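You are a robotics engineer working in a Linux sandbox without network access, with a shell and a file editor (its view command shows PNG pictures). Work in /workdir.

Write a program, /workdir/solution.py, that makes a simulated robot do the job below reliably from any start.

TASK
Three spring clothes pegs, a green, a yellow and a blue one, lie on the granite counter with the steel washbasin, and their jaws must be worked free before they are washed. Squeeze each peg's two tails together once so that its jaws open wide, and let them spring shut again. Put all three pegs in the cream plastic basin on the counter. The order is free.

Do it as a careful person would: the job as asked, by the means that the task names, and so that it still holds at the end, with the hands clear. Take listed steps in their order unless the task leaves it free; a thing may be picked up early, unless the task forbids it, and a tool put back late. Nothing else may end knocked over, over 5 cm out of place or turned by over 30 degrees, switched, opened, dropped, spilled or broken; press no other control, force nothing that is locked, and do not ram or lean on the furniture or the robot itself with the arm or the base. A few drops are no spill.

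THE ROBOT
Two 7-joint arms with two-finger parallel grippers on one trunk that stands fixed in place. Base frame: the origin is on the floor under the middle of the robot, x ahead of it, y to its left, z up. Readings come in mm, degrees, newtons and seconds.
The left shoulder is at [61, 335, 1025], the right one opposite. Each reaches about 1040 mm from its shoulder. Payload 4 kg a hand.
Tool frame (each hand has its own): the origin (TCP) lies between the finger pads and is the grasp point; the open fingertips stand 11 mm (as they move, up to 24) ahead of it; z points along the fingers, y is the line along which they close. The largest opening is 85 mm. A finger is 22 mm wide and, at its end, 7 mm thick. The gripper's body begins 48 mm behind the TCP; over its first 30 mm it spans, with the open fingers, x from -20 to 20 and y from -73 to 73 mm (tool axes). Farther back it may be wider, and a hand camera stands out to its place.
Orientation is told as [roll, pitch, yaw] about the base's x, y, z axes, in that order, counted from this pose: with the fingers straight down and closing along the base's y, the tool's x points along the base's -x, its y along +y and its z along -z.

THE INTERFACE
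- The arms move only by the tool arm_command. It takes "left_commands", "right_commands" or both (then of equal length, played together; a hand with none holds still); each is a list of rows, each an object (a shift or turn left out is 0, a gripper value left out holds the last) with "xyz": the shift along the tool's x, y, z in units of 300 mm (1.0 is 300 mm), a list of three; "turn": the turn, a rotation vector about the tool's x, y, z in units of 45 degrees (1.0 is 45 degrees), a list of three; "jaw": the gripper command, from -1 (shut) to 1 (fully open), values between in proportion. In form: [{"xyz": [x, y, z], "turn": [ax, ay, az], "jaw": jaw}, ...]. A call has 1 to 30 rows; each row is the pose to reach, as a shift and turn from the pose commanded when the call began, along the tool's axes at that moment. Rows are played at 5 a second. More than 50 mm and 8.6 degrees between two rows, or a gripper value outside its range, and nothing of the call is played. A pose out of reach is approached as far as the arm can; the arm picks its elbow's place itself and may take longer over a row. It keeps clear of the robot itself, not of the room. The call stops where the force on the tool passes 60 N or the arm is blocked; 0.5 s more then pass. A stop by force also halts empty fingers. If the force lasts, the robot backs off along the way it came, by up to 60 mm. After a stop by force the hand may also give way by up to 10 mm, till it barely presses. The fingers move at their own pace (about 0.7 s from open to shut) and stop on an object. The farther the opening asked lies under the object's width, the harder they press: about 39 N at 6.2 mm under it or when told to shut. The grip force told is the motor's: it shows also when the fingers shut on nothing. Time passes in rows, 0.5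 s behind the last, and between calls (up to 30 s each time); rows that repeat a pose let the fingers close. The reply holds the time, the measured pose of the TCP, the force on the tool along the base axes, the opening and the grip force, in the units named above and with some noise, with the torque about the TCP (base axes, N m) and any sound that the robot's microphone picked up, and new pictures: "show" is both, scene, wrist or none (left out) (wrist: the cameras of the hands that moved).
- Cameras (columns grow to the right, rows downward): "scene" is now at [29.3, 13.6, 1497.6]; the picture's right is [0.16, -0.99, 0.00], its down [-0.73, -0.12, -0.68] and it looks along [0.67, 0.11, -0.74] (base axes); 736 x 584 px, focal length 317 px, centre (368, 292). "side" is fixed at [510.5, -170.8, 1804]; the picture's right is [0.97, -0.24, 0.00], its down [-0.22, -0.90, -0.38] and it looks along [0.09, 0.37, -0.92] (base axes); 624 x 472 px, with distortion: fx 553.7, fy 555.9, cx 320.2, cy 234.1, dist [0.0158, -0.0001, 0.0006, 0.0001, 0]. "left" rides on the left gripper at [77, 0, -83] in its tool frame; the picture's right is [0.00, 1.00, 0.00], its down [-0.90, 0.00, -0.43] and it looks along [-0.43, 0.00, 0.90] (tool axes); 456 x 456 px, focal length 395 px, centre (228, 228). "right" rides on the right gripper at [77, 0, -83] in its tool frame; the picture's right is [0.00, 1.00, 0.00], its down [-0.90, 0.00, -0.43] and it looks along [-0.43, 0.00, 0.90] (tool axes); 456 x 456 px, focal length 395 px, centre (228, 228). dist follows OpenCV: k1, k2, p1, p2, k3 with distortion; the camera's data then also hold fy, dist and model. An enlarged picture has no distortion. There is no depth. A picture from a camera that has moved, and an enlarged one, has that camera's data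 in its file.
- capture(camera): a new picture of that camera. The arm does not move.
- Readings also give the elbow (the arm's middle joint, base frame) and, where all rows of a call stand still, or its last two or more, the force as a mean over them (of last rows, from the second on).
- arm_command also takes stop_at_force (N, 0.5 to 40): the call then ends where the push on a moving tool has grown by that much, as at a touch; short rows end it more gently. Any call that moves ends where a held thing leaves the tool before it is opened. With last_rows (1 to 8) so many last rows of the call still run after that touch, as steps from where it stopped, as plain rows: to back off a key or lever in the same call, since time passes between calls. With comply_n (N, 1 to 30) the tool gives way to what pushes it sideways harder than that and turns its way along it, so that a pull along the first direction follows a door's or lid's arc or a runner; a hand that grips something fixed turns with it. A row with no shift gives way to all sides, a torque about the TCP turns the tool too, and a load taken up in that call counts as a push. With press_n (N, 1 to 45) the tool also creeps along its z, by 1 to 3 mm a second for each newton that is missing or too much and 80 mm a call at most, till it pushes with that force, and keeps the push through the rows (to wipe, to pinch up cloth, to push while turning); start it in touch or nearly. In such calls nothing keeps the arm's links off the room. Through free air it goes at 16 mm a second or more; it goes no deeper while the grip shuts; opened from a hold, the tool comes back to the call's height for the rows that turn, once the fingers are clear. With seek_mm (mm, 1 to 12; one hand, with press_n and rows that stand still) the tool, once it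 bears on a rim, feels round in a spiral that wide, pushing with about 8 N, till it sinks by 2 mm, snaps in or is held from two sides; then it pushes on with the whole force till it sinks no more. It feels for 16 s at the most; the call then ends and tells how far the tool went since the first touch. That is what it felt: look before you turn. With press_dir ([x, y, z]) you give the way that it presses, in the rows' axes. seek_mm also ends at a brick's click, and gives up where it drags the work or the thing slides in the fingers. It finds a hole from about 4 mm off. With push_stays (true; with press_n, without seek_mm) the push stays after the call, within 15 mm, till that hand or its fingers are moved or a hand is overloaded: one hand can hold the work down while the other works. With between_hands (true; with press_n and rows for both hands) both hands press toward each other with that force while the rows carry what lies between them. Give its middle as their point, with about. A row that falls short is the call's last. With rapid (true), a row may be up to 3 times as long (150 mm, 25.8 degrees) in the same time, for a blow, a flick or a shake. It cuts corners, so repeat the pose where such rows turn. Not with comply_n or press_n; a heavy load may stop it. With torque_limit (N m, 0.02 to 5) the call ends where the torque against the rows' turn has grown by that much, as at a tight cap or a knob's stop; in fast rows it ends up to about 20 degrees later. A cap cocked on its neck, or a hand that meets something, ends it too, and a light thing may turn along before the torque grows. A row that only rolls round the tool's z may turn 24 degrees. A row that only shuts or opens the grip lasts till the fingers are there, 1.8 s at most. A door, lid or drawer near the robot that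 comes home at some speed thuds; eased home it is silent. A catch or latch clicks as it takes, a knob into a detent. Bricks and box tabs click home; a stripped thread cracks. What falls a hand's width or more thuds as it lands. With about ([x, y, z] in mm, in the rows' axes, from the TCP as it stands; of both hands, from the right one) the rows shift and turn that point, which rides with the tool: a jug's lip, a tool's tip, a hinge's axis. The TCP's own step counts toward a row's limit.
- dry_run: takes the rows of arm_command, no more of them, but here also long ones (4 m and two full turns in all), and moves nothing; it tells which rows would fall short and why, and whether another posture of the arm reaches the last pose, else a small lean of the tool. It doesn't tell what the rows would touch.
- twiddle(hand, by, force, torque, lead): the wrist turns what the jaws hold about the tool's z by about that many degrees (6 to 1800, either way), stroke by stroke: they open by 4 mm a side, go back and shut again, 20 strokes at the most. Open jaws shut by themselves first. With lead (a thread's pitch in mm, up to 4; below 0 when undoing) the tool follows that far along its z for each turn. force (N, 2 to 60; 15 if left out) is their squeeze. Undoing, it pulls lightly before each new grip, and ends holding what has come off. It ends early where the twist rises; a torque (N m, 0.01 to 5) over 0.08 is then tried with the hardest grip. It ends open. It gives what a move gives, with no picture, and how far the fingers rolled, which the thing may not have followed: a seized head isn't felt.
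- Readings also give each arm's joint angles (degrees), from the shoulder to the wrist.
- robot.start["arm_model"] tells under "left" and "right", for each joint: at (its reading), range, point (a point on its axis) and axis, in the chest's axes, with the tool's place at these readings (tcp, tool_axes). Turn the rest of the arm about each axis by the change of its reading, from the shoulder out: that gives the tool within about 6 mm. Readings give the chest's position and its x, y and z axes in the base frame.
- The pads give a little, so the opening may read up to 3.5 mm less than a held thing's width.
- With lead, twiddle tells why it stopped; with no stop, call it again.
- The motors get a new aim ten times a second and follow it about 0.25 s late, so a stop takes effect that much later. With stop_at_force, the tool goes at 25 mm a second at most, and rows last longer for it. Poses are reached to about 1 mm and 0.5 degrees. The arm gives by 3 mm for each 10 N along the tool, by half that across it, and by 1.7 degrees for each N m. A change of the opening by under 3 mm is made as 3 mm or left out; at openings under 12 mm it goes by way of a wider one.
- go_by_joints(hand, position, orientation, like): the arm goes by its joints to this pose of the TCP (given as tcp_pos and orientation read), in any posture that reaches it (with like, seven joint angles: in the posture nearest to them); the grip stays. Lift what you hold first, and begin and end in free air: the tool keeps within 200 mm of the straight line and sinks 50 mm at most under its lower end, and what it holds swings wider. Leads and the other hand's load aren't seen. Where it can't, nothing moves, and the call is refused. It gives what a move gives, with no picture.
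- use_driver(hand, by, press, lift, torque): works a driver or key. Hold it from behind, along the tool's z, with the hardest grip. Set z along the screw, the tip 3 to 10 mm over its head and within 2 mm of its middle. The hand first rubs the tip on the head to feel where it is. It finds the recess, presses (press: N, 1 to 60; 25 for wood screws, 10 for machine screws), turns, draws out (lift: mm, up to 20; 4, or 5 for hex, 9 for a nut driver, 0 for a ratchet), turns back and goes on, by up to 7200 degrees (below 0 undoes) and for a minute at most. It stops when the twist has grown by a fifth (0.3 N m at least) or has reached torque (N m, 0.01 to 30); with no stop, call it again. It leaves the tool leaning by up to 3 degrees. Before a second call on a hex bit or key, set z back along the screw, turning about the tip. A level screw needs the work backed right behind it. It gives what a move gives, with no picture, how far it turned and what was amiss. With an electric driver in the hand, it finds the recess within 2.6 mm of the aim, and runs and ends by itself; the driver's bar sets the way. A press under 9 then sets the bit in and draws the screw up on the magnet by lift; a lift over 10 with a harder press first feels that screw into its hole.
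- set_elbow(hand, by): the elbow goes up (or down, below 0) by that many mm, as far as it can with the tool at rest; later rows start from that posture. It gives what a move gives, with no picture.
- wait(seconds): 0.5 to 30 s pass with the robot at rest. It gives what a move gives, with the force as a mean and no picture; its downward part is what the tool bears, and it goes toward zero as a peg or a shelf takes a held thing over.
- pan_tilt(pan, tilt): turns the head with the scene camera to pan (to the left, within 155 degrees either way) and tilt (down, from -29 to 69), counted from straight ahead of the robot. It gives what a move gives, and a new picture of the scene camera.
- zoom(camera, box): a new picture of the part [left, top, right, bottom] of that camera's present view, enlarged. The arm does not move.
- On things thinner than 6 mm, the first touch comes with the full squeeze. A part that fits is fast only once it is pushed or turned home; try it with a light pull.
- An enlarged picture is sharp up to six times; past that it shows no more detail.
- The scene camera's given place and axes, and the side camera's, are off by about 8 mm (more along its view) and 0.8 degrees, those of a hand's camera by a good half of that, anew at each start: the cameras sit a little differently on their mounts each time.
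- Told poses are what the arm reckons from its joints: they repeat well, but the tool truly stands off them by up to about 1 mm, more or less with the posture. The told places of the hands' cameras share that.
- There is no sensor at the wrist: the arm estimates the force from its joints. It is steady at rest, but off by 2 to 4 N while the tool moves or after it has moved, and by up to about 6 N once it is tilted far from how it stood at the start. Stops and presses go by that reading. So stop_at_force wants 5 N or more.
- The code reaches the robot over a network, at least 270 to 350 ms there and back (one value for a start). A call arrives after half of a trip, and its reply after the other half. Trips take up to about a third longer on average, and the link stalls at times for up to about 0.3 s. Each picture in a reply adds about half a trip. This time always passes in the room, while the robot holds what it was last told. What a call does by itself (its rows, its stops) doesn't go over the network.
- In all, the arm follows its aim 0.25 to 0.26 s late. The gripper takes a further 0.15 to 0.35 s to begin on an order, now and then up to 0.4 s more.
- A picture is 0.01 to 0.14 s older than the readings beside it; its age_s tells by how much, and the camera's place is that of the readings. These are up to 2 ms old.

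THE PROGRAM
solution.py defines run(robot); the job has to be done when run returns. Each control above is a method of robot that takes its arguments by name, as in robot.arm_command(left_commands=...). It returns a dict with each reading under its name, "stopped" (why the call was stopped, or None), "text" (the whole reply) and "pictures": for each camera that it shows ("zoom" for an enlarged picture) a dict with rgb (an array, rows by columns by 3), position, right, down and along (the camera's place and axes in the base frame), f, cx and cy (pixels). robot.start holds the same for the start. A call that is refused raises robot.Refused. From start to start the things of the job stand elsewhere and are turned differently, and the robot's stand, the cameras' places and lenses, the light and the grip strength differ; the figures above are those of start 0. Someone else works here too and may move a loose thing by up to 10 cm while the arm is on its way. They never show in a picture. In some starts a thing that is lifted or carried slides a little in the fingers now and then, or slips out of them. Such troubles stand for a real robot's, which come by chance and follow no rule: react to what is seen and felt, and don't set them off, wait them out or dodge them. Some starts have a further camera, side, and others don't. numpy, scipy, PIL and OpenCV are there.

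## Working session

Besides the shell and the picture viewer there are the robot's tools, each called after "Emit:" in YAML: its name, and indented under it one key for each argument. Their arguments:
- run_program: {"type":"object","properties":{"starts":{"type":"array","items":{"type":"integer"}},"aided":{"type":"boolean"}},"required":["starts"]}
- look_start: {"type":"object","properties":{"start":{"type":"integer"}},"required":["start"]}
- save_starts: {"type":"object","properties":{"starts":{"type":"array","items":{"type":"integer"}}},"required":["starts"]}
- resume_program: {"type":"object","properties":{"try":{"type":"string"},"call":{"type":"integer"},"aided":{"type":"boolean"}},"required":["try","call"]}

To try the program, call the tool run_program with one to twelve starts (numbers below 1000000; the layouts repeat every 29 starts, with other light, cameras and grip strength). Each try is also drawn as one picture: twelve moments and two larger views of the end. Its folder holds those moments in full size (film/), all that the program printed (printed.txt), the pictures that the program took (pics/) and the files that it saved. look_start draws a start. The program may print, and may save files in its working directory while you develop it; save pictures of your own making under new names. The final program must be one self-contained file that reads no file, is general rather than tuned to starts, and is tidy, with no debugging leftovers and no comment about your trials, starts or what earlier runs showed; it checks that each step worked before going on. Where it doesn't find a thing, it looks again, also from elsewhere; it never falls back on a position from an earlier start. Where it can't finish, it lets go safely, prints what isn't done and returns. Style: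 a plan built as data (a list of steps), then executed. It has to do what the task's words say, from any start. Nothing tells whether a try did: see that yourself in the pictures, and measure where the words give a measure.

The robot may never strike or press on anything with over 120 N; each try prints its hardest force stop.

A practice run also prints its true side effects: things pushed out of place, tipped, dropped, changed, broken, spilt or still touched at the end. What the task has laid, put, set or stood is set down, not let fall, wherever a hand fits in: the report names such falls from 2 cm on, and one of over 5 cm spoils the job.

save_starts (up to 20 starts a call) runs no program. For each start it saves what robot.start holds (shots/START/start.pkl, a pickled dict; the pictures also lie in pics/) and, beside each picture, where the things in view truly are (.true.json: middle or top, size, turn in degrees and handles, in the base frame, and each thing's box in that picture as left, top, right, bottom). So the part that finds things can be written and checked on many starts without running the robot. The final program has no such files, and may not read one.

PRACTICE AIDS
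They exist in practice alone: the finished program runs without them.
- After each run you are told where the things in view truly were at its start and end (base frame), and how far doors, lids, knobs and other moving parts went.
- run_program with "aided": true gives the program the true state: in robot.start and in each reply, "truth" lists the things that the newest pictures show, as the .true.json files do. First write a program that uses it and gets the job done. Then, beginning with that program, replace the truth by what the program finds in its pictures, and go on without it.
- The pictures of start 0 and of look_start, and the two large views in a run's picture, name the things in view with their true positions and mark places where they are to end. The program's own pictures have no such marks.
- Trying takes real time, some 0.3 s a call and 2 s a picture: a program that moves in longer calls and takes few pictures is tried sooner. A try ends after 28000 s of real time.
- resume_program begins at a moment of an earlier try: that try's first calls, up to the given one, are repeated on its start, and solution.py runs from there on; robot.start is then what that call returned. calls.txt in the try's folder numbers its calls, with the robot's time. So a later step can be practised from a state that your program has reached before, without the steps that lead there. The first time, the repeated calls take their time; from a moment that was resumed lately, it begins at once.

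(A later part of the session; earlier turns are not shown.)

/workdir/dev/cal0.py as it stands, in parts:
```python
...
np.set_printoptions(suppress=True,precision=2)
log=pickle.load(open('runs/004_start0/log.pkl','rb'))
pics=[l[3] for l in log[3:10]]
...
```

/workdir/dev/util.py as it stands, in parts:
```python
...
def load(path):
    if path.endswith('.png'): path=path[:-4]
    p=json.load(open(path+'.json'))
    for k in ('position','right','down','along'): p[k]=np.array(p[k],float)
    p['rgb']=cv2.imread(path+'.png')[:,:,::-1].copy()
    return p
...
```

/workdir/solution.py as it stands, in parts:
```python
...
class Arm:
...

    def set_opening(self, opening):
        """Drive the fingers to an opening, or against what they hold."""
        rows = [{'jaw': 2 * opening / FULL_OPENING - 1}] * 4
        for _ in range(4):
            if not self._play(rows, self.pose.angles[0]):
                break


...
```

Emit:
run_program:
  starts: [4]

```text
start 4: the program ran to its end; ended at 63 s after 19 calls; force stops 0; side effects: none; picture: runs/008_start4/film.png
truly, at the start (base frame, mm): clothes peg jaw middle [540.0, 171.0, 866.0], turned to -0.0 degrees (shut 0.0, open 17.0); clothes peg middle [531.0, 176.0, 866.0], turned 56.0 degrees; small basin middle [815.0, 12.0, 913.0], turned -90.0 degrees; clothes peg jaw middle [592.0, 49.0, 866.0], turned to -0.0 degrees (shut 0.0, open 17.0); clothes peg middle [589.0, 40.0, 866.0], turned 153.0 degrees; clothes peg jaw middle [588.0, 10.0, 866.0], turned to -0.0 degrees (shut 0.0, open 17.0); clothes peg middle [589.0, 0.0, 866.0], turned 177.0 degrees; body lotion pump middle [547.0, 456.0, 1030.0], slid to -0.0 (shut 0.0, open 13.0); soap sliver middle [575.0, 87.0, 863.0], turned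 -60.0 degrees; hand wash pump middle [625.0, 459.0, 1000.0], slid to -0.0 (shut 0.0, open 13.0); body lotion bottle middle [550.0, 460.0, 933.0], turned -40.0 degrees; nail brush middle [597.0, 384.0, 888.0], turned -28.0 degrees; hand wash bottle middle [625.0, 462.0, 918.0], turned -10.0 degrees
truly, at the end (base frame, mm): clothes peg jaw middle [540.0, 171.0, 866.0], turned to -0.0 degrees (shut 0.0, open 17.0); clothes peg middle [531.0, 176.0, 866.0], turned 56.0 degrees; small basin middle [815.0, 12.0, 913.0], turned -90.0 degrees; clothes peg jaw middle [592.0, 49.0, 866.0], turned to -0.0 degrees (shut 0.0, open 17.0); clothes peg middle [589.0, 40.0, 866.0], turned 153.0 degrees; clothes peg jaw middle [588.0, 10.0, 866.0], turned to -0.0 degrees (shut 0.0, open 17.0); clothes peg middle [589.0, 0.0, 866.0], turned 177.0 degrees; soap sliver middle [575.0, 87.0, 863.0], turned -60.0 degrees; nail brush middle [597.0, 384.0, 888.0], turned -28.0 degrees; body lotion pump middle [547.0, 456.0, 1030.0], slid to -0.0 (shut 0.0, open 13.0); hand wash pump middle [625.0, 459.0, 1000.0], slid to -0.0 (shut 0.0, open 13.0); body lotion bottle middle [550.0, 460.0, 933.0], turned -40.0 degrees; hand wash bottle middle [625.0, 462.0, 918.0], turned -10.0 degrees; round soap cake middle [735.0, 436.0, 905.0], turned -90.0 degrees; washbasin tap middle [807.0, 430.0, 1071.0], turned to 0.0 degrees (shut 0.0, open 120.0); soap tub middle [735.0, 436.0, 890.0], turned -90.0 degrees
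truly, parts that move: clothes peg jaw turns from 0 (shut) to 17 (open) degrees: -0 at the start, -0 to -0 on the way, -0 at the end; clothes peg jaw turns from 0 (shut) to 17 (open) degrees: -0 at the start, -0 to -0 on the way, -0 at the end; clothes peg jaw turns from 0 (shut) to 17 (open) degrees: -0 at the start, -0 to -0 on the way, -0 at the end; body lotion pump slides from 0 (shut) to 13 (open) mm: -0 at the start, -0 to -0 on the way, -0 at the end; hand wash pump slides from 0 (shut) to 13 (open) mm: -0 at the start, -0 to -0 on the way, -0 at the end; washbasin tap turns from 0 (shut) to 120 (open) degrees: 0 at the start, 0 to 0 on the way, 0 at the end
[ 450.  130. 1160.] [30.  0.  0.] w [ 450.  129. 1469.] el [ 236.  350. 1407.] off 96 [ -4.  26. -55.  63.  21. 101. 106.] 
[ 450.  130. 1160.] [170.  -0.   0.] w [ 450.  131. 1470.] el [ 194.  307. 1423.] off 38 [ 12.  19. -24.  64.   8.  98. -23.] 
[ 525.  311. 1152.] [170.  25.  -0.] w [ 395.  332. 1432.] el [  81.  341. 1445.] off 7 [-13.   3. -14.  89.  -4.  63.  11.] 
[ 526.   99. 1153.] [170.  25.   0.] w [ 396.  122. 1433.] el [ 151.  319. 1436.] off 37 [ 10.  13. -28.  79.  18.  67. -30.] 
[ 519.  301. 1080.] [330.  -0.  -0.] w [ 520.  302. 1390.] el [ 207.  317. 1419.] off -7 [   7.   20.    6.   75.   -2.   85. -152.] 
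[ 520.  300. 1080.] [180.   0.  -0.] w [ 519.  298. 1389.] el [ 213.  366. 1415.] off 44 [-11.  22. -23.  74.   9.  85. -11.] 
[ 520.  300. 1080.] [60.  0. -0.] w [ 520.  301. 1390.] el [ 229.  421. 1399.] off 98 [-26.  28. -50.  74.  21.  88.  99.] 
lift
[ 520.  300. 1081.] [60.  0.  0.] w [ 521.  301. 1390.] el [ 216.  375. 1413.] off 52 [-14.  23. -27.  74.  10.  86. 108.] 
[ 520.  300. 1079.] [30.  0. -0.] w [ 521.  301. 1389.] el [ 219.  387. 1410.] off 64 [-18.  24. -34.  74.  13.  86. 135.] 
lift
[ 520.  300. 1079.] [30.  0. -0.] w [ 520.  300. 1389.] el [ 212.  357. 1416.] off 34 [ -8.  22. -18.  74.   6.  85. 141.] 
[ 520.  100. 1079.] [30.  0.  0.] w [ 521.  101. 1389.] el [ 263.  280. 1390.] off 44 [ 15.  30. -21.  62.  10.  90. 116.] 
[ 520.  100. 1080.] [214.   0.  -0.] w [ 519.   98. 1389.] el [ 226.  213. 1393.] off -32 [ 37.  29.  19.  63.  -9.  89. -55.] 
[ 519.  100. 1080.] [310.  -0.   0.] w [ 518.  101. 1389.] el [ 213.  176. 1385.] off -71 [  47.   30.   39.   64.  -18.   91. -143.] 
lift
[ 520.  100. 1080.] [310.  -0.   0.] w [ 518.  100. 1389.] el [ 219.  196. 1391.] off -50 [  42.   29.   28.   64.  -13.   90. -146.] 
[ 520.  100. 1081.] [122.  -0.   0.] w [ 522.  100. 1390.] el [ 255.  265. 1392.] off 27 [ 20.  29. -12.  62.   6.  90.  27.] 
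[ 520.  100. 1079.] [100.  -0.  -0.] w [ 520.   99. 1389.] el [ 258.  273. 1392.] off 36 [ 18.  30. -17.  62.   8.  89.  48.]
```

```bash
cd /workdir
cat > dev/data.py <<'EOF'
import pickle, glob, sys, numpy as np, cv2
np.set_printoptions(suppress=True, precision=1, linewidth=200)
G={}
def code(*parts):
    src=''.join(open(f).read()+'\n\n' for f in sorted(glob.glob('src/*.py')))
    exec(compile(src,'all','exec'),G); return G
EOF
python3 - <<'EOF'
import pickle,numpy as np,cv2
rows=[]
for r in ('005_start40','006_start6','006_start9','006_start11','006_start13'):
    L=pickle.load(open(f'runs/{r}/log.pkl','rb'))
    rows.append(np.hstack([cv2.resize(L[i][1]['rgb'],(280,280),interpolation=cv2.INTER_AREA) for i in (0,1,2,3,5,6,7)]))
cv2.imwrite('v/a.png',np.vstack(rows)[:,:,::-1])
EOF
```

```text
(no output)
```

View /workdir/v/a.png

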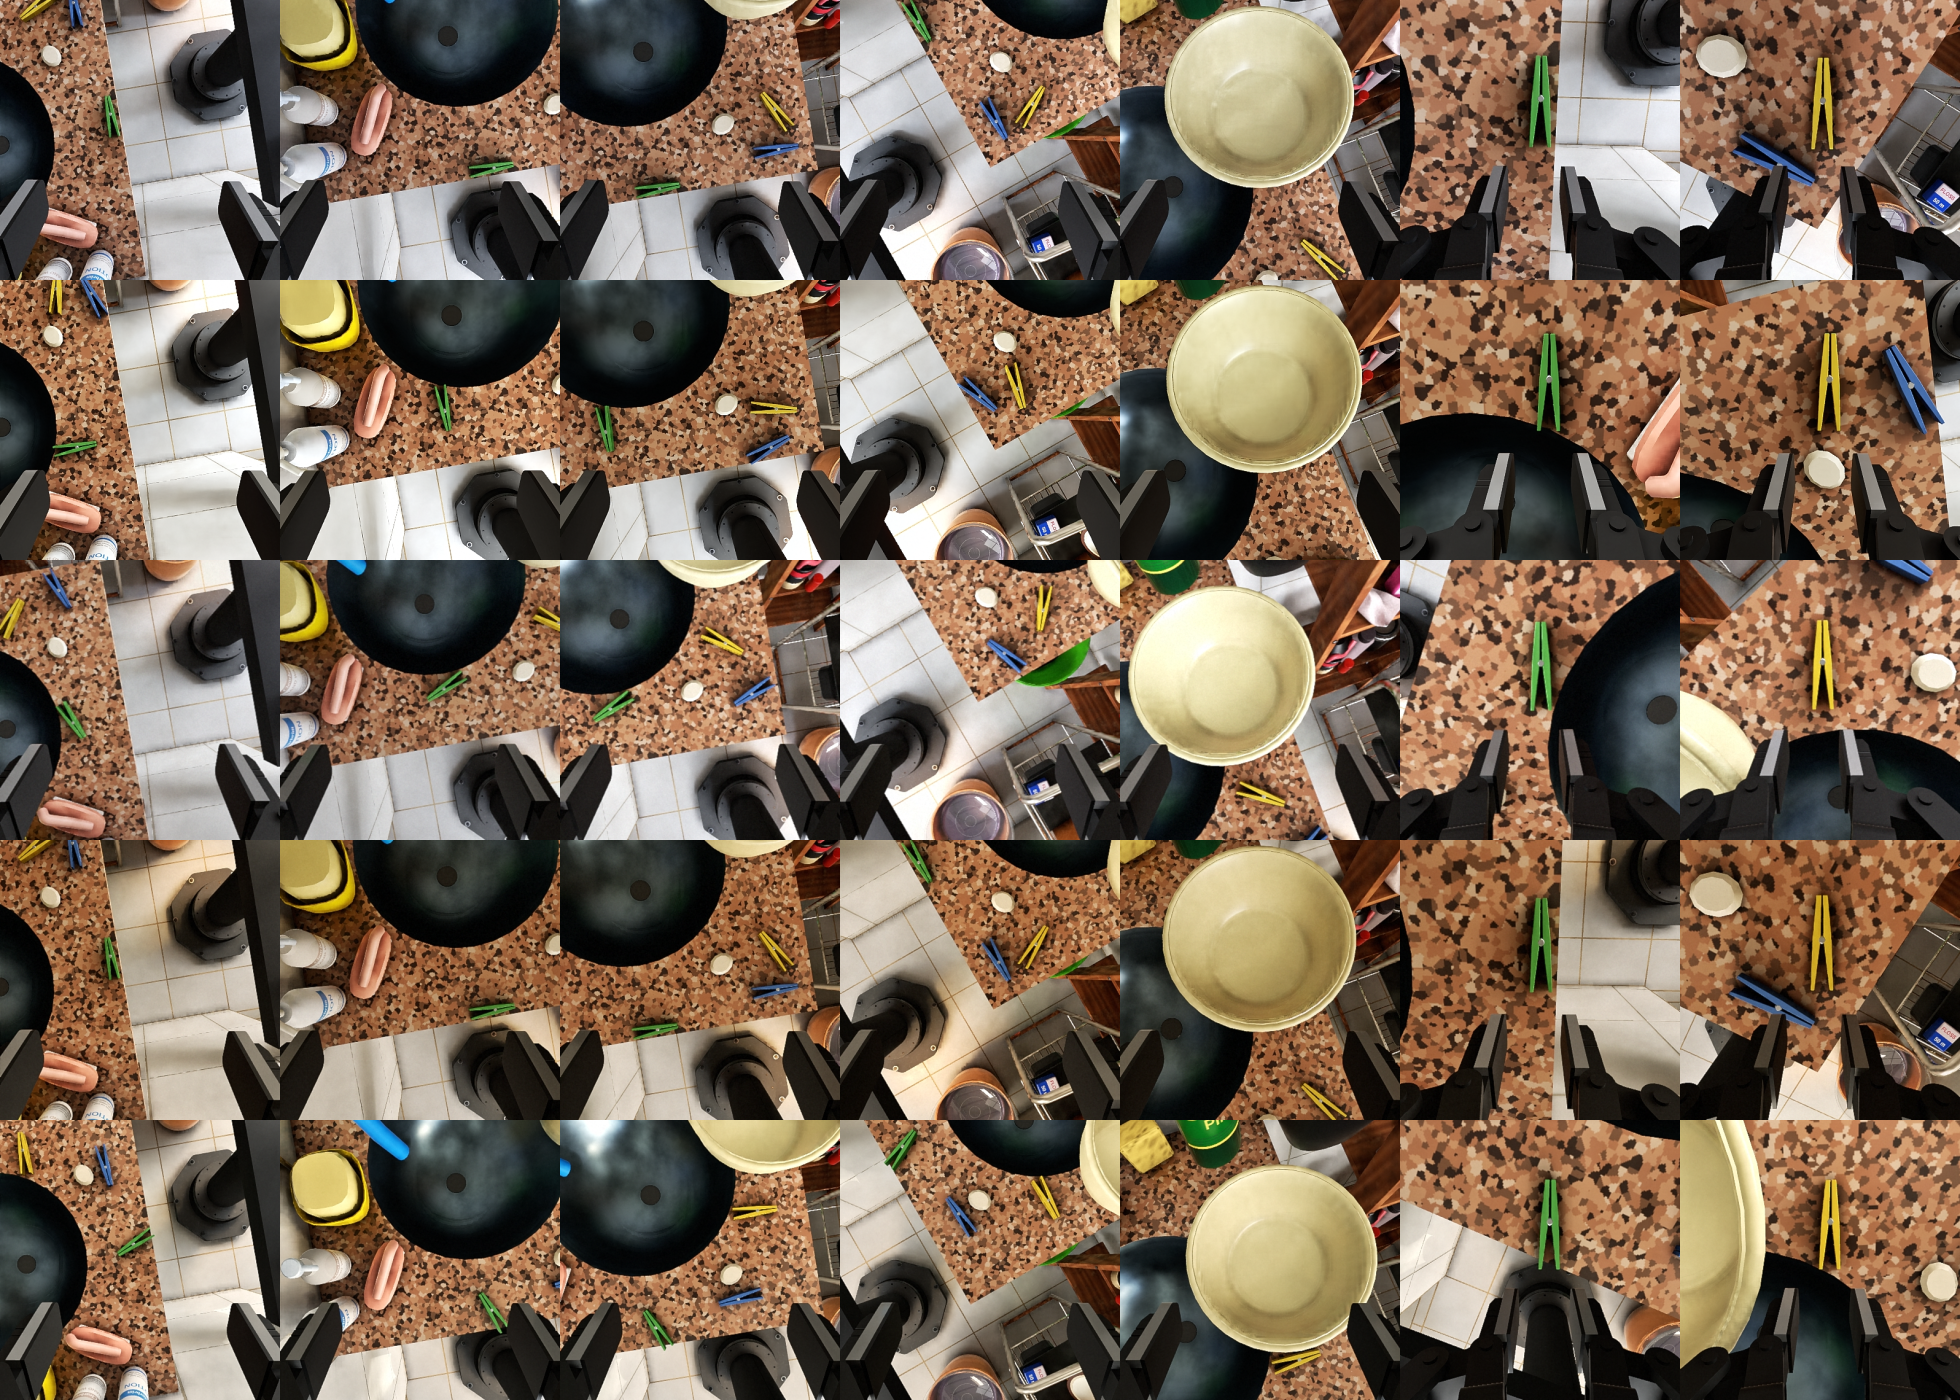

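```bash
cd /workdir; python3 - <<'EOF'
import pickle,numpy as np,cv2,json,glob,sys
sys.path.insert(0,'dev'); from util import *
np.set_printoptions(suppress=True,precision=2,linewidth=200)
S={'green':[],'yellow':[],'blue':[],'granite':[],'basin':[]}
for d in sorted(glob.glob('shots/*')):
  for cam in ('left','right'):
    p=load(f'{d}/pics/000_{cam}'); T=json.load(open(f'{d}/pics/000_{cam}.true.json'))['things']
    hsv=cv2.cvtColor(p['rgb'].astype(np.float32)/255,cv2.COLOR_RGB2HSV)
    for t in T:
        if 'box' not in t: continue
        l,tp,r,b=t['box']
        if t['name']=='clothes peg' and l>8 and r<448 and b<310:
            px=hsv[max(tp-5,0):b+5,l-5:r+5].reshape(-1,3)
            best=None
            for c,(lo,hi,s) in dict(green=(75,160,.3),yellow=(41,68,.5),blue=(190,250,.25)).items():
                m=(px[:,0]>lo)&(px[:,0]<hi)&(px[:,1]>s)&(px[:,2]>.2)
                if best is None or m.sum()>best[0]: best=(m.sum(),c,m)
            if best[0]>100: S[best[1]].append(np.median(px[best[2]],0))
        if t['name']=='soap sliver' and l>40 and b<320:
            px=np.r_[hsv[tp-40:tp-8,l-30:r+10].reshape(-1,3)]; px=px[(px[:,2]>.3)&(px[:,0]<60)]
            if len(px)>100: S['granite'].append([np.median(px[:,0]),np.percentile(px[:,0],99),np.median(px[:,1]),np.median(px[:,2])])
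        if t['name']=='small basin' and (r-l)*(b-tp)>2000:
            px=hsv[tp:b,l:r].reshape(-1,3); m=(px[:,0]>36)&(px[:,0]<90)&(px[:,2]>.45)&(px[:,1]>.1)
            if m.sum()>800: S['basin'].append(np.r_[np.median(px[m],0),np.percentile(px[m,1],[3,97])])
for k,v in S.items():
    v=np.array(v); print(k,len(v)); print(np.percentile(v,[0,10,50,90,100],axis=0).T)
EOF
```

```text
green 36
[[ 97.7  101.83 105.6  113.1  116.9 ]
 [  0.49   0.53   0.57   0.6    0.61]
 [  0.47   0.5    0.57   0.68   0.72]]
yellow 20
[[45.42 47.6  48.98 50.7  52.6 ]
 [ 0.66  0.7   0.73  0.76  0.77]
 [ 0.72  0.78  0.82  0.9   1.  ]]
blue 50
[[214.74 215.87 218.02 219.4  220.36]
 [  0.49   0.52   0.57   0.63   0.64]
 [  0.44   0.53   0.59   0.69   0.78]]
granite 55
[[20.53 22.63 25.   26.9  35.74]
 [25.53 28.26 32.09 47.72 60.  ]
 [ 0.35  0.42  0.52  0.57  0.61]
 [ 0.5   0.56  0.67  0.77  0.89]]
basin 79
[[37.39 43.52 47.83 53.53 85.33]
 [ 0.15  0.19  0.26  0.34  0.42]
 [ 0.64  0.77  0.87  0.96  1.  ]
 [ 0.1   0.11  0.16  0.25  0.27]
 [ 0.26  0.33  0.42  0.49  0.53]]
```

```bash
cd /workdir
cat > src/10_base.py <<'EOF'
"""Squeeze each of three clothes pegs open once, then lay it in the cream basin.

The left arm does the job and sees with its own camera, which it first calibrates on the
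speckled counter. Lengths are in mm, angles in degrees, places in the robot's base frame.
"""
import itertools
import math
from typing import NamedTuple

import cv2
import numpy as np
from scipy import ndimage, optimize
from scipy.spatial.transform import Rotation

UP = np.array([0.0, 0.0, 1.0])


class Trouble(Exception):
    """A step did not work."""


def heading(angle):
    return np.array([math.cos(math.radians(angle)), math.sin(math.radians(angle)), 0.0])


def bearing(vector):
    return math.degrees(math.atan2(vector[1], vector[0]))


def level_distance(one, two):
    return np.linalg.norm((one - two)[..., :2], axis=-1)


def angle_about(axis, start, end):
    return math.degrees(math.atan2(np.cross(start, end) @ axis, start @ end))


# ---------------------------------------------------------------- the arm and its hand

UPPER_ARM, FOREARM, WRIST = 420.8, 314.3, 309.5
REACH = 729.0                                   # shoulder to wrist, with the elbow nearly straight
WRIST_LIMITS = np.array([150.0, 108.0, 160.0])  # the last three joints, short of their ends
FULL_OPENING = 85.0
FINGERTIP = 24.0                                # how far nearly shut fingertips stand ahead of the TCP
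HALF_FINGER = 11.0
CAMERA = np.array([77.0, 0.0, -83.0])
FINGERS_DOWN = np.diag([-1.0, 1.0, -1.0])


def tool_axes(yaw, pitch=0.0, roll=0.0):
    """The tool's axes as columns. The camera stands opposite to yaw, and pitch raises it."""
    return Rotation.from_euler('xyz', [roll, pitch, yaw], degrees=True).as_matrix() @ FINGERS_DOWN


class Pose(NamedTuple):
    tcp: np.ndarray
    axes: np.ndarray

    @property
    def wrist(self):
        return self.backed(WRIST).tcp

    def shifted(self, by):
        return Pose(self.tcp + by, self.axes)

    def backed(self, by):
        return self.shifted(-by * self.axes[:, 2])

    def at_height(self, z):
        return self.shifted((z - self.tcp[2]) * UP)

    def turn_to(self, other):
        return Rotation.from_matrix(self.axes.T @ other.axes).as_rotvec(degrees=True)


def looking_from(place, yaw, pitch):
    axes = tool_axes(yaw, pitch)
    return Pose(np.asarray(place, float) - axes @ CAMERA, axes)


def hand_blocks(opening):
    """One half of the hand as blocks in tool axes: x from, x to, y from, y to, z of the front."""
    gap = opening / 2
    return np.array([
        (-HALF_FINGER, HALF_FINGER, gap, gap + 7.5, FINGERTIP),     # pad
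        (-HALF_FINGER, HALF_FINGER, gap, gap + 13.5, 18),           # finger
        (-14, 14, gap, gap + 35, -17), (-20, 20, gap + 2, gap + 43, -35),   # links
        (-20, 20, -1, 68, -52),                                     # knuckle
        (-38, 38, -1, 38, -102),                                    # body
        (-59, 0, -1, 19, -83),                                      # plug
        (0, 97, -1, 20, -84), (0, 76, -1, 47, -140)], float)        # camera, wrist housing


def clearance(pose, opening, points):
    """How near the hand comes to the points when it goes to the pose along its fingers."""
    if not len(points):
        return math.inf
    x, y, z = ((points - pose.tcp) @ pose.axes).T[:, :, None]
    x_from, x_to, y_from, y_to, front = hand_blocks(opening).T
    outside = np.stack([np.maximum(x_from - x, x - x_to), np.maximum(y_from - abs(y), abs(y) - y_to), z - front])
    return (np.linalg.norm(np.maximum(outside, 0), axis=0) + np.minimum(outside.max(axis=0), 0)).min()


class Arm:
    def __init__(self, robot, side):
        self.robot, self.side = robot, side
        self.shoulder = np.add(robot.start['chest position'], robot.start['arm_model'][side]['point'][1])
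        self._read(robot.start)

    def _read(self, reply):
        roll, pitch, yaw = reply[self.side + '_orientation']
        self.pose = Pose(np.array(reply[self.side + '_tcp_pos'], float), tool_axes(yaw, pitch, roll))
        self.opening = reply[self.side + '_gripper_width']
        return reply['stopped']

    def _play(self, rows, **options):
        return self._read(self.robot.arm_command(**{self.side + '_commands': rows}, **options))

    def spare_reach(self, pose):
        return REACH - np.linalg.norm(pose.wrist - self.shoulder)

    def posture(self, pose):
        """The left arm's joint angles at this pose, with the elbow straight over the arm."""
        line = pose.wrist - self.shoulder
        length, side = min(np.linalg.norm(line), REACH), heading(bearing(line) + 90)
        rise = math.acos((UPPER_ARM ** 2 + length ** 2 - FOREARM ** 2) / (2 * UPPER_ARM * length))
        upper = Rotation.from_rotvec(-rise * side).apply(line / np.linalg.norm(line))
        fore = line - UPPER_ARM * upper
        fore /= np.linalg.norm(fore)
        fingers = pose.axes[:, 2]
        hinge = np.cross(fore, fingers)
        hinge /= np.linalg.norm(hinge)
        return [-bearing(line), angle_about(side, UP, upper), 0.0, angle_about(side, upper, fore),
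                angle_about(fore, side, hinge), angle_about(hinge, fore, fingers),
                angle_about(fingers, hinge, -pose.axes[:, 1])]

    def reaches(self, pose):
        return self.spare_reach(pose) >= 0 and (np.abs(self.posture(pose)[4:]) <= WRIST_LIMITS).all()

    def drawn_in(self, pose, spare):
        """The pose, brought level toward the shoulder till it leaves so much reach to spare."""
        while self.spare_reach(pose) < spare:
            pose = pose.shifted(5 * heading(bearing(self.shoulder - pose.wrist)))
        return pose

    def swing(self, goal):
        """A free move by the joints, which also puts the elbow back over the arm."""
        roll, pitch, yaw = Rotation.from_matrix(goal.axes @ FINGERS_DOWN).as_euler('xyz', degrees=True)
        return self._read(self.robot.go_by_joints(
            hand=self.side, position=list(goal.tcp), orientation=[roll, pitch, yaw], like=self.posture(goal)))

    def move(self, goal, step=35.0, **options):
        """A straight move in rows of about `step` mm. Gives the reason if the arm was stopped."""
        shift, turn = (goal.tcp - self.pose.tcp) @ self.pose.axes, self.pose.turn_to(goal)
        count = max(1, math.ceil(np.linalg.norm(shift) / step), math.ceil(np.linalg.norm(turn) / 7.5))
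        parts = np.concatenate([[0.4], np.arange(1, count), [count - 0.4, count, count]]) / count
        rows = [{'xyz': list(shift * part / 300), 'turn': list(turn * part / 45)} for part in parts]
        if len(rows) > 30:
            return self._play(rows[:count // 2][:30], **options) or self._play_on(goal, step, options)
        return self._play(rows, **options)

    def set_opening(self, opening):
        """Drive the fingers to an opening, or against what they hold."""
        for _ in range(4):
            if not self._play([{'jaw': 2 * opening / FULL_OPENING - 1}] * 4):
                break
EOF
python3 - <<'EOF'
s=open('src/10_base.py').read()
old=s[s.index("        shift, turn = (goal.tcp"):s.index("    def set_opening")]
new='''        shift, turn = (goal.tcp - self.pose.tcp) @ self.pose.axes, self.pose.turn_to(goal)
        count = max(1, math.ceil(np.linalg.norm(shift) / step), math.ceil(np.linalg.norm(turn) / 7.5))
        count = min(count, 27)
        parts = np.concatenate([[0.4], np.arange(1, count), [count - 0.4, count, count]]) / count
        return self._play([{'xyz': list(shift * part / 300), 'turn': list(turn * part / 45)} for part in parts],
                          **options)

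'''
open('src/10_base.py','w').write(s.replace(old,new))
EOF
cat > src/20_camera.py <<'EOF'


# ---------------------------------------------------------------- the hand camera

class View:
    """A picture of the hand camera, with the error of the camera's mount taken out."""

    def __init__(self, picture, pose, opening, mount):
        self.rgb, self.pose, self.opening = picture['rgb'], pose, opening
        self.focal, self.middle = picture['f'], np.array([picture['cx'], picture['cy']]) - 0.5
        self.told_place = np.array(picture['position'])
        self.told_axes = np.stack([picture['right'], picture['down'], picture['along']], axis=1)
        self.correct(mount)
        smooth = cv2.GaussianBlur(self.rgb.astype(np.float32) / 255, (0, 0), 0.7)
        self.hue, self.saturation, self.value = cv2.split(cv2.cvtColor(smooth, cv2.COLOR_RGB2HSV))

    def correct(self, mount):
        self.place = self.told_place + self.told_axes @ mount[:3]
        self.axes = self.told_axes @ Rotation.from_rotvec(mount[3:6], degrees=True).as_matrix()

    def pixels(self, points):
        local = (points - self.place) @ self.axes
        return self.middle + self.focal * local[..., :2] / np.maximum(local[..., 2:], 1.0)

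    def rays(self, pixels):
        flat = (np.asarray(pixels, float) - self.middle) / self.focal
        return np.concatenate([flat, np.ones_like(flat[..., :1])], axis=-1) @ self.axes.T

    def on_level(self, pixels, z):
        rays = self.rays(pixels)
        return self.place + rays * (z - self.place[2]) / np.minimum(rays[..., 2:], -0.05)

    def sample(self, image, grid):
        """What an image of this view holds at a grid of points; 0 outside of it."""
        at = self.pixels(grid).astype(np.float32)
        return cv2.remap(image.astype(np.float32), at[..., 0], at[..., 1], cv2.INTER_LINEAR)

    def unhidden(self):
        """The pixels that the hand's own fingers leave free."""
        free = np.ones(self.hue.shape, np.uint8)
        for (x_from, x_to, y_from, y_to, front), side in itertools.product(hand_blocks(self.opening)[:5], (1, -1)):
            corners = np.array(list(itertools.product((x_from, x_to), (y_from * side, y_to * side), (front, -60))))
            outline = cv2.convexHull(self.pixels(self.pose.tcp + corners @ self.pose.axes.T).astype(np.int32))
            cv2.fillConvexPoly(free, outline, 0)
        return ndimage.binary_erosion(free, iterations=3)

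    def coloured(self, hues, saturations, least_value):
        return ((self.hue > hues[0]) & (self.hue < hues[1]) & (self.value > least_value)
                & (self.saturation > saturations[0]) & (self.saturation < saturations[1]))


def level_grid(middle, half_size, cell):
    """A level square of points around a place: rows run along y, columns along x."""
    steps = np.arange(-half_size, half_size + cell / 2, cell)
    return middle + np.stack([*np.meshgrid(steps, steps), np.zeros((len(steps), len(steps)))], axis=-1)


def disc(diameter):
    size = 2 * int(diameter / 2) + 1
    return cv2.getStructuringElement(cv2.MORPH_ELLIPSE, (size, size))


def match_speckles(views):
    """For each two views, the pixels of the features that both show."""
    sift = cv2.SIFT_create(1200, enable_precise_upscale=True)
    features = []
    for view in views:
        grey = cv2.cvtColor(view.rgb, cv2.COLOR_RGB2GRAY)
        points, marks = sift.detectAndCompute(grey, view.unhidden().astype(np.uint8))
        if len(points) > 10:
            features.append((view, np.array([point.pt for point in points]), marks))
    pairs = []
    for (one, pixels_one, marks_one), (two, pixels_two, marks_two) in itertools.combinations(features, 2):
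        found = cv2.BFMatcher().knnMatch(marks_one, marks_two, k=2)
        good = [(best.queryIdx, best.trainIdx) for best, other in found if best.distance < 0.7 * other.distance]
        if len(good) >= 10:
            first, second = np.array(good).T
            pairs.append((one, two, pixels_one[first], pixels_two[second]))
    return pairs


def calibrate(views):
    """The error of the camera's mount and the counter's height, at which all views agree."""
    pairs = match_speckles(views)
    if not pairs:
        raise Trouble('the hand camera finds no speckled counter')

    def misses(z):
        return np.concatenate([(one.on_level(pixels_one, z) - two.on_level(pixels_two, z))[:, :2]
                               for one, two, pixels_one, pixels_two in pairs])

    def agreeing(z, limit):
        return np.linalg.norm(misses(z), axis=1) < limit

    def errors(guess, kept):
        for view in views:
            view.correct(guess[:6])
        return np.concatenate([misses(guess[6])[kept].ravel(), guess[:6] * [0.2, 0.2, 0.2, 2, 2, 2]])

    lowest = min(view.place[2] for view in views)
    level = max(lowest - np.arange(100, 700, 5), key=lambda z: agreeing(z, 6.0).sum())
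    guess = np.array([0, 0, 0, 0, 0, 0, level], float)
    for limit in (30.0, 4.0, 1.5):
        kept = agreeing(guess[6], limit)
        guess = optimize.least_squares(errors, guess, args=(kept,), loss='soft_l1', f_scale=0.5).x
        errors(guess, kept)
    if kept.sum() < 150:
        raise Trouble('the views of the counter do not agree')
    return guess[:6], guess[6]
EOF
cat > src/30_things.py <<'EOF'


# ---------------------------------------------------------------- the pegs

PEG_COLOURS = {                 # hues, saturations, least brightness
    'green': ((72, 150), (0.30, 0.85), 0.2),
    'yellow': ((39, 66), (0.57, 1.01), 0.35),
    'blue': ((203, 245), (0.33, 0.90), 0.2)}
PEG_HEIGHT = 10.0
TAILS, JAWS = -40.0, 32.0       # the ends, counted along the peg from its spring
PEG_HALF = np.array([(TAILS, 6.1), (TAILS, 9.0), (0, 7.1), (JAWS, 4.1), (JAWS, 0.8), (0, 1.3)])
FULL_GAPE = 17.0


class Peg(NamedTuple):
    spring: np.ndarray          # the point under the spring, on what the peg lies on
    angle: float                # the bearing from the tails to the jaws
    gape: float = 0.0           # how far the jaws are open
    match: float = 0.0          # how well the outline fits the picture, 0 to 1

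    def point(self, along):
        return self.spring + along * heading(self.angle)

    def halves(self):
        for side in (1, -1):
            angle = self.angle + side * self.gape / 2
            yield self.spring + PEG_HALF @ np.stack([heading(angle), side * heading(angle + 90)])

    def points(self):
        """Points along the upper edges, for keeping clear of the peg."""
        edges = [np.linspace(half, np.roll(half, 1, axis=0), 12).reshape(-1, 3) for half in self.halves()]
        return np.concatenate(edges) + PEG_HEIGHT * UP


def fit_peg(view, colour, guess, free_gape=False):
    """Shift and turn the outline of a peg till it best covers that colour in the view."""
    cell, half_size = 0.5, 56.0
    grid = level_grid(guess.spring + PEG_HEIGHT * UP, half_size, cell)
    seen = view.sample(view.unhidden(), grid)
    shown = view.sample(view.coloured(*PEG_COLOURS[colour]), grid) * seen
    foot_scale = 1 - PEG_HEIGHT / (view.place[2] - guess.spring[2])

    def draw(outlines):
        canvas = np.zeros(seen.shape, np.uint8)
        for outline in outlines:
            corners = np.round((outline[:, :2] - grid[0, 0, :2]) / cell * 16).astype(np.int32)
            cv2.fillConvexPoly(canvas, cv2.convexHull(corners), 255, cv2.LINE_AA, 4)
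        return canvas.astype(np.float32) / 255

    def peg_at(change):
        gape = guess.gape + change[3] if free_gape else guess.gape
        return Peg(guess.spring + [change[0], change[1], 0], guess.angle + change[2], gape)

    def mismatch(change):
        tops = list(peg_at(change).halves())
        top = draw(tops)
        whole = draw([np.concatenate([half, view.place + (half - view.place) * foot_scale]) for half in tops])
        expected = max((top * seen).sum(), 0.5 * top.sum())
        return -(top * shown).sum() / (expected + (shown * (1 - whole)).sum())

    change = np.zeros(4 if free_gape else 3)
    for size in (3.0, 1.0):
        simplex = change + np.vstack([np.zeros(len(change)), size * np.eye(len(change))])
        best = optimize.minimize(mismatch, change, method='Nelder-Mead',
                                 options={'initial_simplex': simplex, 'xatol': 0.1, 'fatol': 0.002})
        change = best.x
    return peg_at(change)._replace(match=-best.fun)


def colour_blobs(view, colour, z):
    """The patches of a peg's colour that could be a peg, each as points at the height z."""
    shown = (view.coloured(*PEG_COLOURS[colour]) & view.unhidden()).astype(np.uint8)
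    scale = view.focal / (view.place[2] - z)
    shown = cv2.morphologyEx(shown, cv2.MORPH_OPEN, np.ones((2, 2), np.uint8))
    labels, count = ndimage.label(cv2.dilate(shown, disc(6 * scale)))
    for label in range(1, count + 1):
        rows, columns = np.nonzero((labels == label) & (shown > 0))
        if 120 < len(rows) / scale ** 2 < 2500:
            yield view.on_level(np.stack([columns, rows], axis=1), z)


def long_axis(points):
    """The two ends of a long patch of points."""
    middle = points.mean(axis=0)
    direction = np.linalg.svd(points - middle, full_matrices=False)[2][0]
    return middle + np.percentile((points - middle) @ direction, [0.5, 99.5])[:, None] * direction


def find_peg(view, colour, level):
    """The best fit of a peg that lies on its side at that level, or None."""
    fits = []
    for blob in colour_blobs(view, colour, level + PEG_HEIGHT):
        ends = long_axis(blob) - PEG_HEIGHT * UP
        if 35 < level_distance(*ends) < 110:
            for tail, jaw in (ends, ends[::-1]):
                angle = bearing(jaw - tail)
                fits.append(fit_peg(view, colour, Peg((tail + jaw) / 2 - (TAILS + JAWS) / 2 * heading(angle), angle)))
    return max(fits, key=lambda peg: peg.match, default=None)


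# ---------------------------------------------------------------- the cream basin

CREAM = ((36, 75), (0.13, 0.66), 0.4)
RIM_RADIUS, RIM_HEIGHT = 105.0, 102.0
BASIN_FLOOR = 5.0
BASIN_WALL = np.array([(54, 8), (66, 20), (80, 55), (95, 100), (100, 106), (106, 102)], float)  # radius, height


def find_basin(views, level):
    """The middle of the basin's foot, and the share of its rim that is seen there."""
    edge = []
    for view in views:
        cream = cv2.morphologyEx(view.coloured(*CREAM).astype(np.uint8), cv2.MORPH_OPEN, disc(13))
        labels, count = ndimage.label(cream)
        large = np.flatnonzero(np.bincount(labels.ravel())[1:] > 2500) + 1
        cream = ndimage.binary_fill_holes(np.isin(labels, large))
        rows, columns = np.nonzero(cream & ~ndimage.binary_erosion(cream)
                                   & ndimage.binary_erosion(view.unhidden(), iterations=4))
        edge.append(view.on_level(np.stack([columns, rows], axis=1), level + RIM_HEIGHT))
    edge = np.concatenate(edge)
    if len(edge) < 100:
        return None, 0.0

    def on_rim(middle, tolerance):
        return edge[abs(level_distance(edge, middle) - RIM_RADIUS) < tolerance]

    def share(middle):
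        offsets = on_rim(middle, 2.5) - middle
        return len(set(np.degrees(np.arctan2(offsets[:, 1], offsets[:, 0])) // 3)) / 120

    guesses = []
    for one, two in itertools.permutations(edge[::len(edge) // 40], 2):
        half = level_distance(one, two) / 2
        if 25 < half < RIM_RADIUS - 5:
            guesses.append((one + two) / 2 + math.sqrt(RIM_RADIUS ** 2 - half ** 2) * heading(bearing(two - one) + 90))
    if not guesses:
        return None, 0.0
    middle = max(guesses, key=share)
    for _ in range(2):
        rim = on_rim(middle, 5.0)
        middle[:2] = optimize.least_squares(
            lambda xy: level_distance(rim[:, :2], xy) - RIM_RADIUS, middle[:2], loss='soft_l1').x
    return middle - RIM_HEIGHT * UP, share(middle)


def basin_points(middle):
    profile = np.concatenate([np.linspace(low, high, 1 + int(np.linalg.norm(high - low) / 9))
                              for low, high in itertools.pairwise(BASIN_WALL)])
    ring = np.array([heading(angle) for angle in range(0, 360, 5)])
    return np.concatenate([middle + radius * ring + height * UP for radius, height in profile])
EOF
cat > dev/t1.py <<'EOF'
import sys,time; sys.path.insert(0,'dev')
from data import *
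g=code(); globals().update(g)
for f in sorted(glob.glob('runs/00[56]*/log.pkl')):
    L=pickle.load(open(f,'rb'))
    V=[View(l[1],Pose(l[2],tool_axes(*l[3])),l[4],np.zeros(6)) for l in L]
    t=time.time(); mount,level=calibrate(V[:5])
    for v in V: v.correct(mount)
    T={}
    for l in L:
        for th in l[5]: T[(th['name'],tuple(th['centre']))]=th
    piv=[np.array(t['pivot']) for t in T.values() if t['name']=='clothes peg jaw']
    pg=[t for t in T.values() if t['name']=='clothes peg']
    bs=[np.array(t['centre']) for t in T.values() if t['name']=='small basin'][0]
    b,s=find_basin(V[5:6],level); b2,s2=find_basin(V[:4],level)
    print(f[5:16],'level %.1f'%level,'basin',(b-bs)[:2],'%.2f'%s,'partial',None if b2 is None else (b2-bs)[:2],'%.2f'%s2)
    for c in PEG_COLOURS:
        out=''
        for i,v in enumerate(V):
            p=find_peg(v,c,level)
            if p is None or p.match<0.45: continue
            q=min(piv,key=lambda q:level_distance(q,p.spring)); tt=min(pg,key=lambda t:level_distance(np.array(t['centre']),q))
            e=p.spring-q
            out+=' |%d %.2f %.1f,%.1f %.0f'%(i,p.match,e@heading(tt['yaw']),e@heading(tt['yaw']+90),(p.angle-tt['yaw']+180)%360-180)
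        print('  ',c[0],out)
print(time.time()-t)
EOF
python3 dev/t1.py
```

```text
005_start40 level 860.2 basin [ 3.2 -9.7] 0.47 partial [-17.6  16.4] 0.12
   g  |0 0.83 0.9,0.1 -1 |1 0.90 0.7,-0.4 -0 |2 0.92 0.8,-0.6 -0 |3 0.83 1.2,0.0 -0 |4 0.91 1.0,-0.5 -0 |5 0.66 394.7,-180.7 78 |6 0.90 0.3,0.3 -0
   y  |0 0.93 -0.5,-0.9 0 |2 0.90 -0.4,-0.8 1 |3 0.88 0.0,-0.6 0 |4 0.93 -0.0,-0.6 0 |5 0.85 -0.4,-0.1 0 |7 0.90 -0.0,-0.3 0 |8 0.93 0.3,-0.5 0
   b  |0 0.88 1.1,0.1 0 |2 0.86 0.3,-0.3 0 |3 0.87 0.7,-0.1 0 |4 0.91 0.2,-0.3 1 |7 0.91 0.2,-0.7 0 |8 0.88 0.1,-0.0 -0
006_start11 level 859.8 basin [-3.7  8.6] 0.33 partial [-451.4  196.9] 0.16
   g  |0 0.87 -0.5,1.3 -0 |1 0.91 -0.7,0.8 -0 |2 0.91 0.0,0.8 -0 |3 0.84 0.0,1.4 -0 |4 0.91 -0.1,1.0 -0 |6 0.89 -0.2,0.9 -0
   y  |0 0.95 1.3,-1.5 1 |2 0.93 1.1,-1.6 0 |3 0.86 1.1,-1.2 0 |4 0.94 1.0,-1.1 0 |5 0.91 0.5,-0.4 0 |7 0.91 1.4,-1.1 0 |8 0.93 1.3,-1.0 0
   b  |0 0.86 0.6,1.4 0 |2 0.79 -0.8,1.5 1 |3 0.85 -0.2,1.4 0 |4 0.83 -0.3,1.0 0 |7 0.85 -0.2,0.9 -0 |8 0.84 -0.2,0.6 -0
006_start13 level 859.2 basin [-3.1  9.1] 0.33 partial [-12.1   5.7] 0.27
   g  |0 0.83 -0.7,-0.0 -0 |1 0.88 -1.6,-0.1 -1 |2 0.91 -0.6,0.5 -0 |3 0.91 -0.4,0.5 -1 |4 0.93 -1.0,0.6 -0 |6 0.91 -1.2,-0.1 -1
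   y  |0 0.92 263.6,128.8 -126 |2 0.88 0.7,-0.7 -1 |3 0.88 0.4,-0.6 -1 |5 0.92 -0.1,-0.9 -0 |7 0.91 0.0,-0.7 -0
   b  |0 0.78 -0.1,0.6 -0 |2 0.85 -1.0,0.9 -1 |3 0.81 -1.1,0.6 -0 |4 0.87 -0.7,1.2 -1 |8 0.87 -0.5,1.0 -0
006_start15 level 860.1 basin [ 2.1 -9.2] 0.50 partial [-14.2  15.2] 0.13
   g  |0 0.89 -0.4,0.0 0 |1 0.86 -0.3,-0.3 -0 |2 0.87 -0.4,0.3 -0 |6 0.88 0.3,-0.0 -0
   y  |0 0.88 0.9,1.0 -0 |1 0.54 289.3,-89.2 98 |2 0.82 -0.1,0.5 -0 |3 0.87 -0.8,0.8 0 |4 0.90 -0.2,0.3 0 |5 0.61 100.4,-496.8 -134 |7 0.87 -0.2,-0.1 -0 |8 0.94 0.0,0.1 1
   b  |0 0.82 -0.6,0.0 -0 |2 0.74 -2.2,-0.6 -1 |3 0.74 -3.4,-0.8 -1 |4 0.84 -1.4,-0.9 -1 |8 0.82 -0.4,-0.6 -0
006_start4/ level 860.9 basin [ 7.1 -8.1] 0.35 partial [-17.2  17.8] 0.15
   g  |0 0.91 0.3,-0.3 1 |1 0.90 -0.4,-0.1 0 |2 0.88 -0.1,-0.1 -0 |3 0.89 -0.6,-0.1 -0 |4 0.91 -0.2,0.2 0 |5 0.51 -382.2,-182.6 -56 |6 0.92 -0.1,-0.3 0
   y  |0 0.94 -0.9,1.3 0 |2 0.92 -0.7,1.2 0 |3 0.92 -0.0,0.6 1 |4 0.92 -0.8,1.1 0 |5 0.92 1.0,1.2 -0 |7 0.91 -0.6,0.6 0 |8 0.93 -0.4,0.4 1
   b  |2 0.87 -0.5,0.4 -1 |3 0.80 -0.5,0.6 -0 |4 0.91 -0.8,0.6 -1 |5 0.88 0.8,0.5 -1 |7 0.91 -0.4,0.5 -0 |8 0.92 -0.1,0.1 0
006_start6/ level 859.7 basin [  2.8 -10.4] 0.45 partial [-17.5  19.8] 0.13
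   g  |0 0.87 0.6,-0.0 -0 |1 0.89 -0.1,0.6 0 |2 0.91 0.2,0.1 0 |5 0.63 -127.6,446.4 -149 |6 0.90 0.1,0.1 -0
   y  |0 0.88 1.4,0.6 -0 |2 0.84 1.3,0.4 -0 |3 0.89 0.7,0.3 -0 |4 0.88 0.8,0.2 -0 |5 0.71 -491.3,151.5 97 |7 0.89 0.0,-0.1 -0 |8 0.93 0.2,0.3 -0
   b  |0 0.84 -1.9,0.7 0 |2 0.85 -0.3,0.6 0 |3 0.86 -0.5,0.8 0 |4 0.88 -0.0,0.1 0 |7 0.88 -0.5,0.1 -0 |8 0.87 -0.4,0.4 -0
006_start9/ level 859.2 basin [ 3.5 -8.2] 0.52 partial [-5.6 12.1] 0.16
   g  |0 0.84 -0.6,0.3 0 |1 0.79 -0.8,0.5 -0 |2 0.86 -0.2,0.6 1 |6 0.87 -0.6,0.5 0
   y  |0 0.86 1.4,-0.5 0 |1 0.88 1.5,-0.6 -0 |2 0.85 1.4,-0.6 0 |3 0.84 1.6,-0.4 1 |5 0.91 0.8,-1.2 0 |7 0.88 0.9,-0.3 0 |8 0.94 1.7,-0.7 0
   b  |0 0.76 1.9,0.3 -1 |1 0.48 246.7,-72.3 -106 |2 0.82 -0.9,0.5 -1 |3 0.86 -0.3,0.1 -0 |4 0.89 -0.6,0.4 -1 |7 0.75 -164.3,34.2 -41 |8 0.84 0.1,0.1 -0
1.4804210662841797
```

```bash
cd /workdir
cat > dev/t2.py <<'EOF'
import sys,time; sys.path.insert(0,'dev')
from data import *
g=code(); globals().update(g)
L=pickle.load(open('runs/004_start0/log.pkl','rb'))[3:]
V=[View(l[3],Pose(l[1],l[2]),30,np.zeros(6)) for l in L]
mount,level=calibrate(V[:7])
for v in V: v.correct(mount)
def edge(v):
    cream = cv2.morphologyEx(v.coloured(*CREAM).astype(np.uint8), cv2.MORPH_OPEN, disc(13))
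    labels, count = ndimage.label(cream); big=np.argmax(np.bincount(labels.ravel())[1:])+1
    cream = ndimage.binary_fill_holes(labels==big)
    r,c = np.nonzero(cream & ~ndimage.binary_erosion(cream) & ndimage.binary_erosion(v.unhidden(), iterations=4))
    return np.c_[c,r]
E=[edge(V[i]) for i in (7,8,9)]
E[2]=E[2][E[2][:,1]<200]
def res(x): return np.concatenate([level_distance(V[i].on_level(e,x[2]),np.r_[x[:2],0])-x[3] for i,e in zip((7,8,9),E)])
s=optimize.least_squares(res,[815,12,962,105],loss='cauchy'); print(s.x,np.percentile(s.fun,[5,25,50,75,95]))
c=s.x[:2]
ims=[]
for i in (4,8,9):
    im=cv2.resize(V[i].rgb,None,fx=1.4,fy=1.4)
    im=cv2.createCLAHE(4,(4,4)).apply(cv2.cvtColor(im,cv2.COLOR_RGB2GRAY))[...,None].repeat(3,2)
    for r,z,col in ((s.x[3],s.x[2],(255,0,0)),(100,966,(0,0,255)),(58,865,(0,160,0)),(70,860,(255,0,255)),(85,900,(0,255,255))):
        P=np.array([np.r_[c,z]+r*heading(a) for a in range(0,360,6)])
        for p in (V[i].pixels(P)+.5)*1.4: cv2.circle(im,tuple(p.astype(int)),1,col,-1)
    ims.append(im)
cv2.imwrite('v/a.png',np.hstack(ims)[:,:,::-1])
EOF
python3 dev/t2.py
```

```text
[814.5  12.1 965.8 111.7] [-1.5 -0.5 -0.1  0.5  1.2]
```

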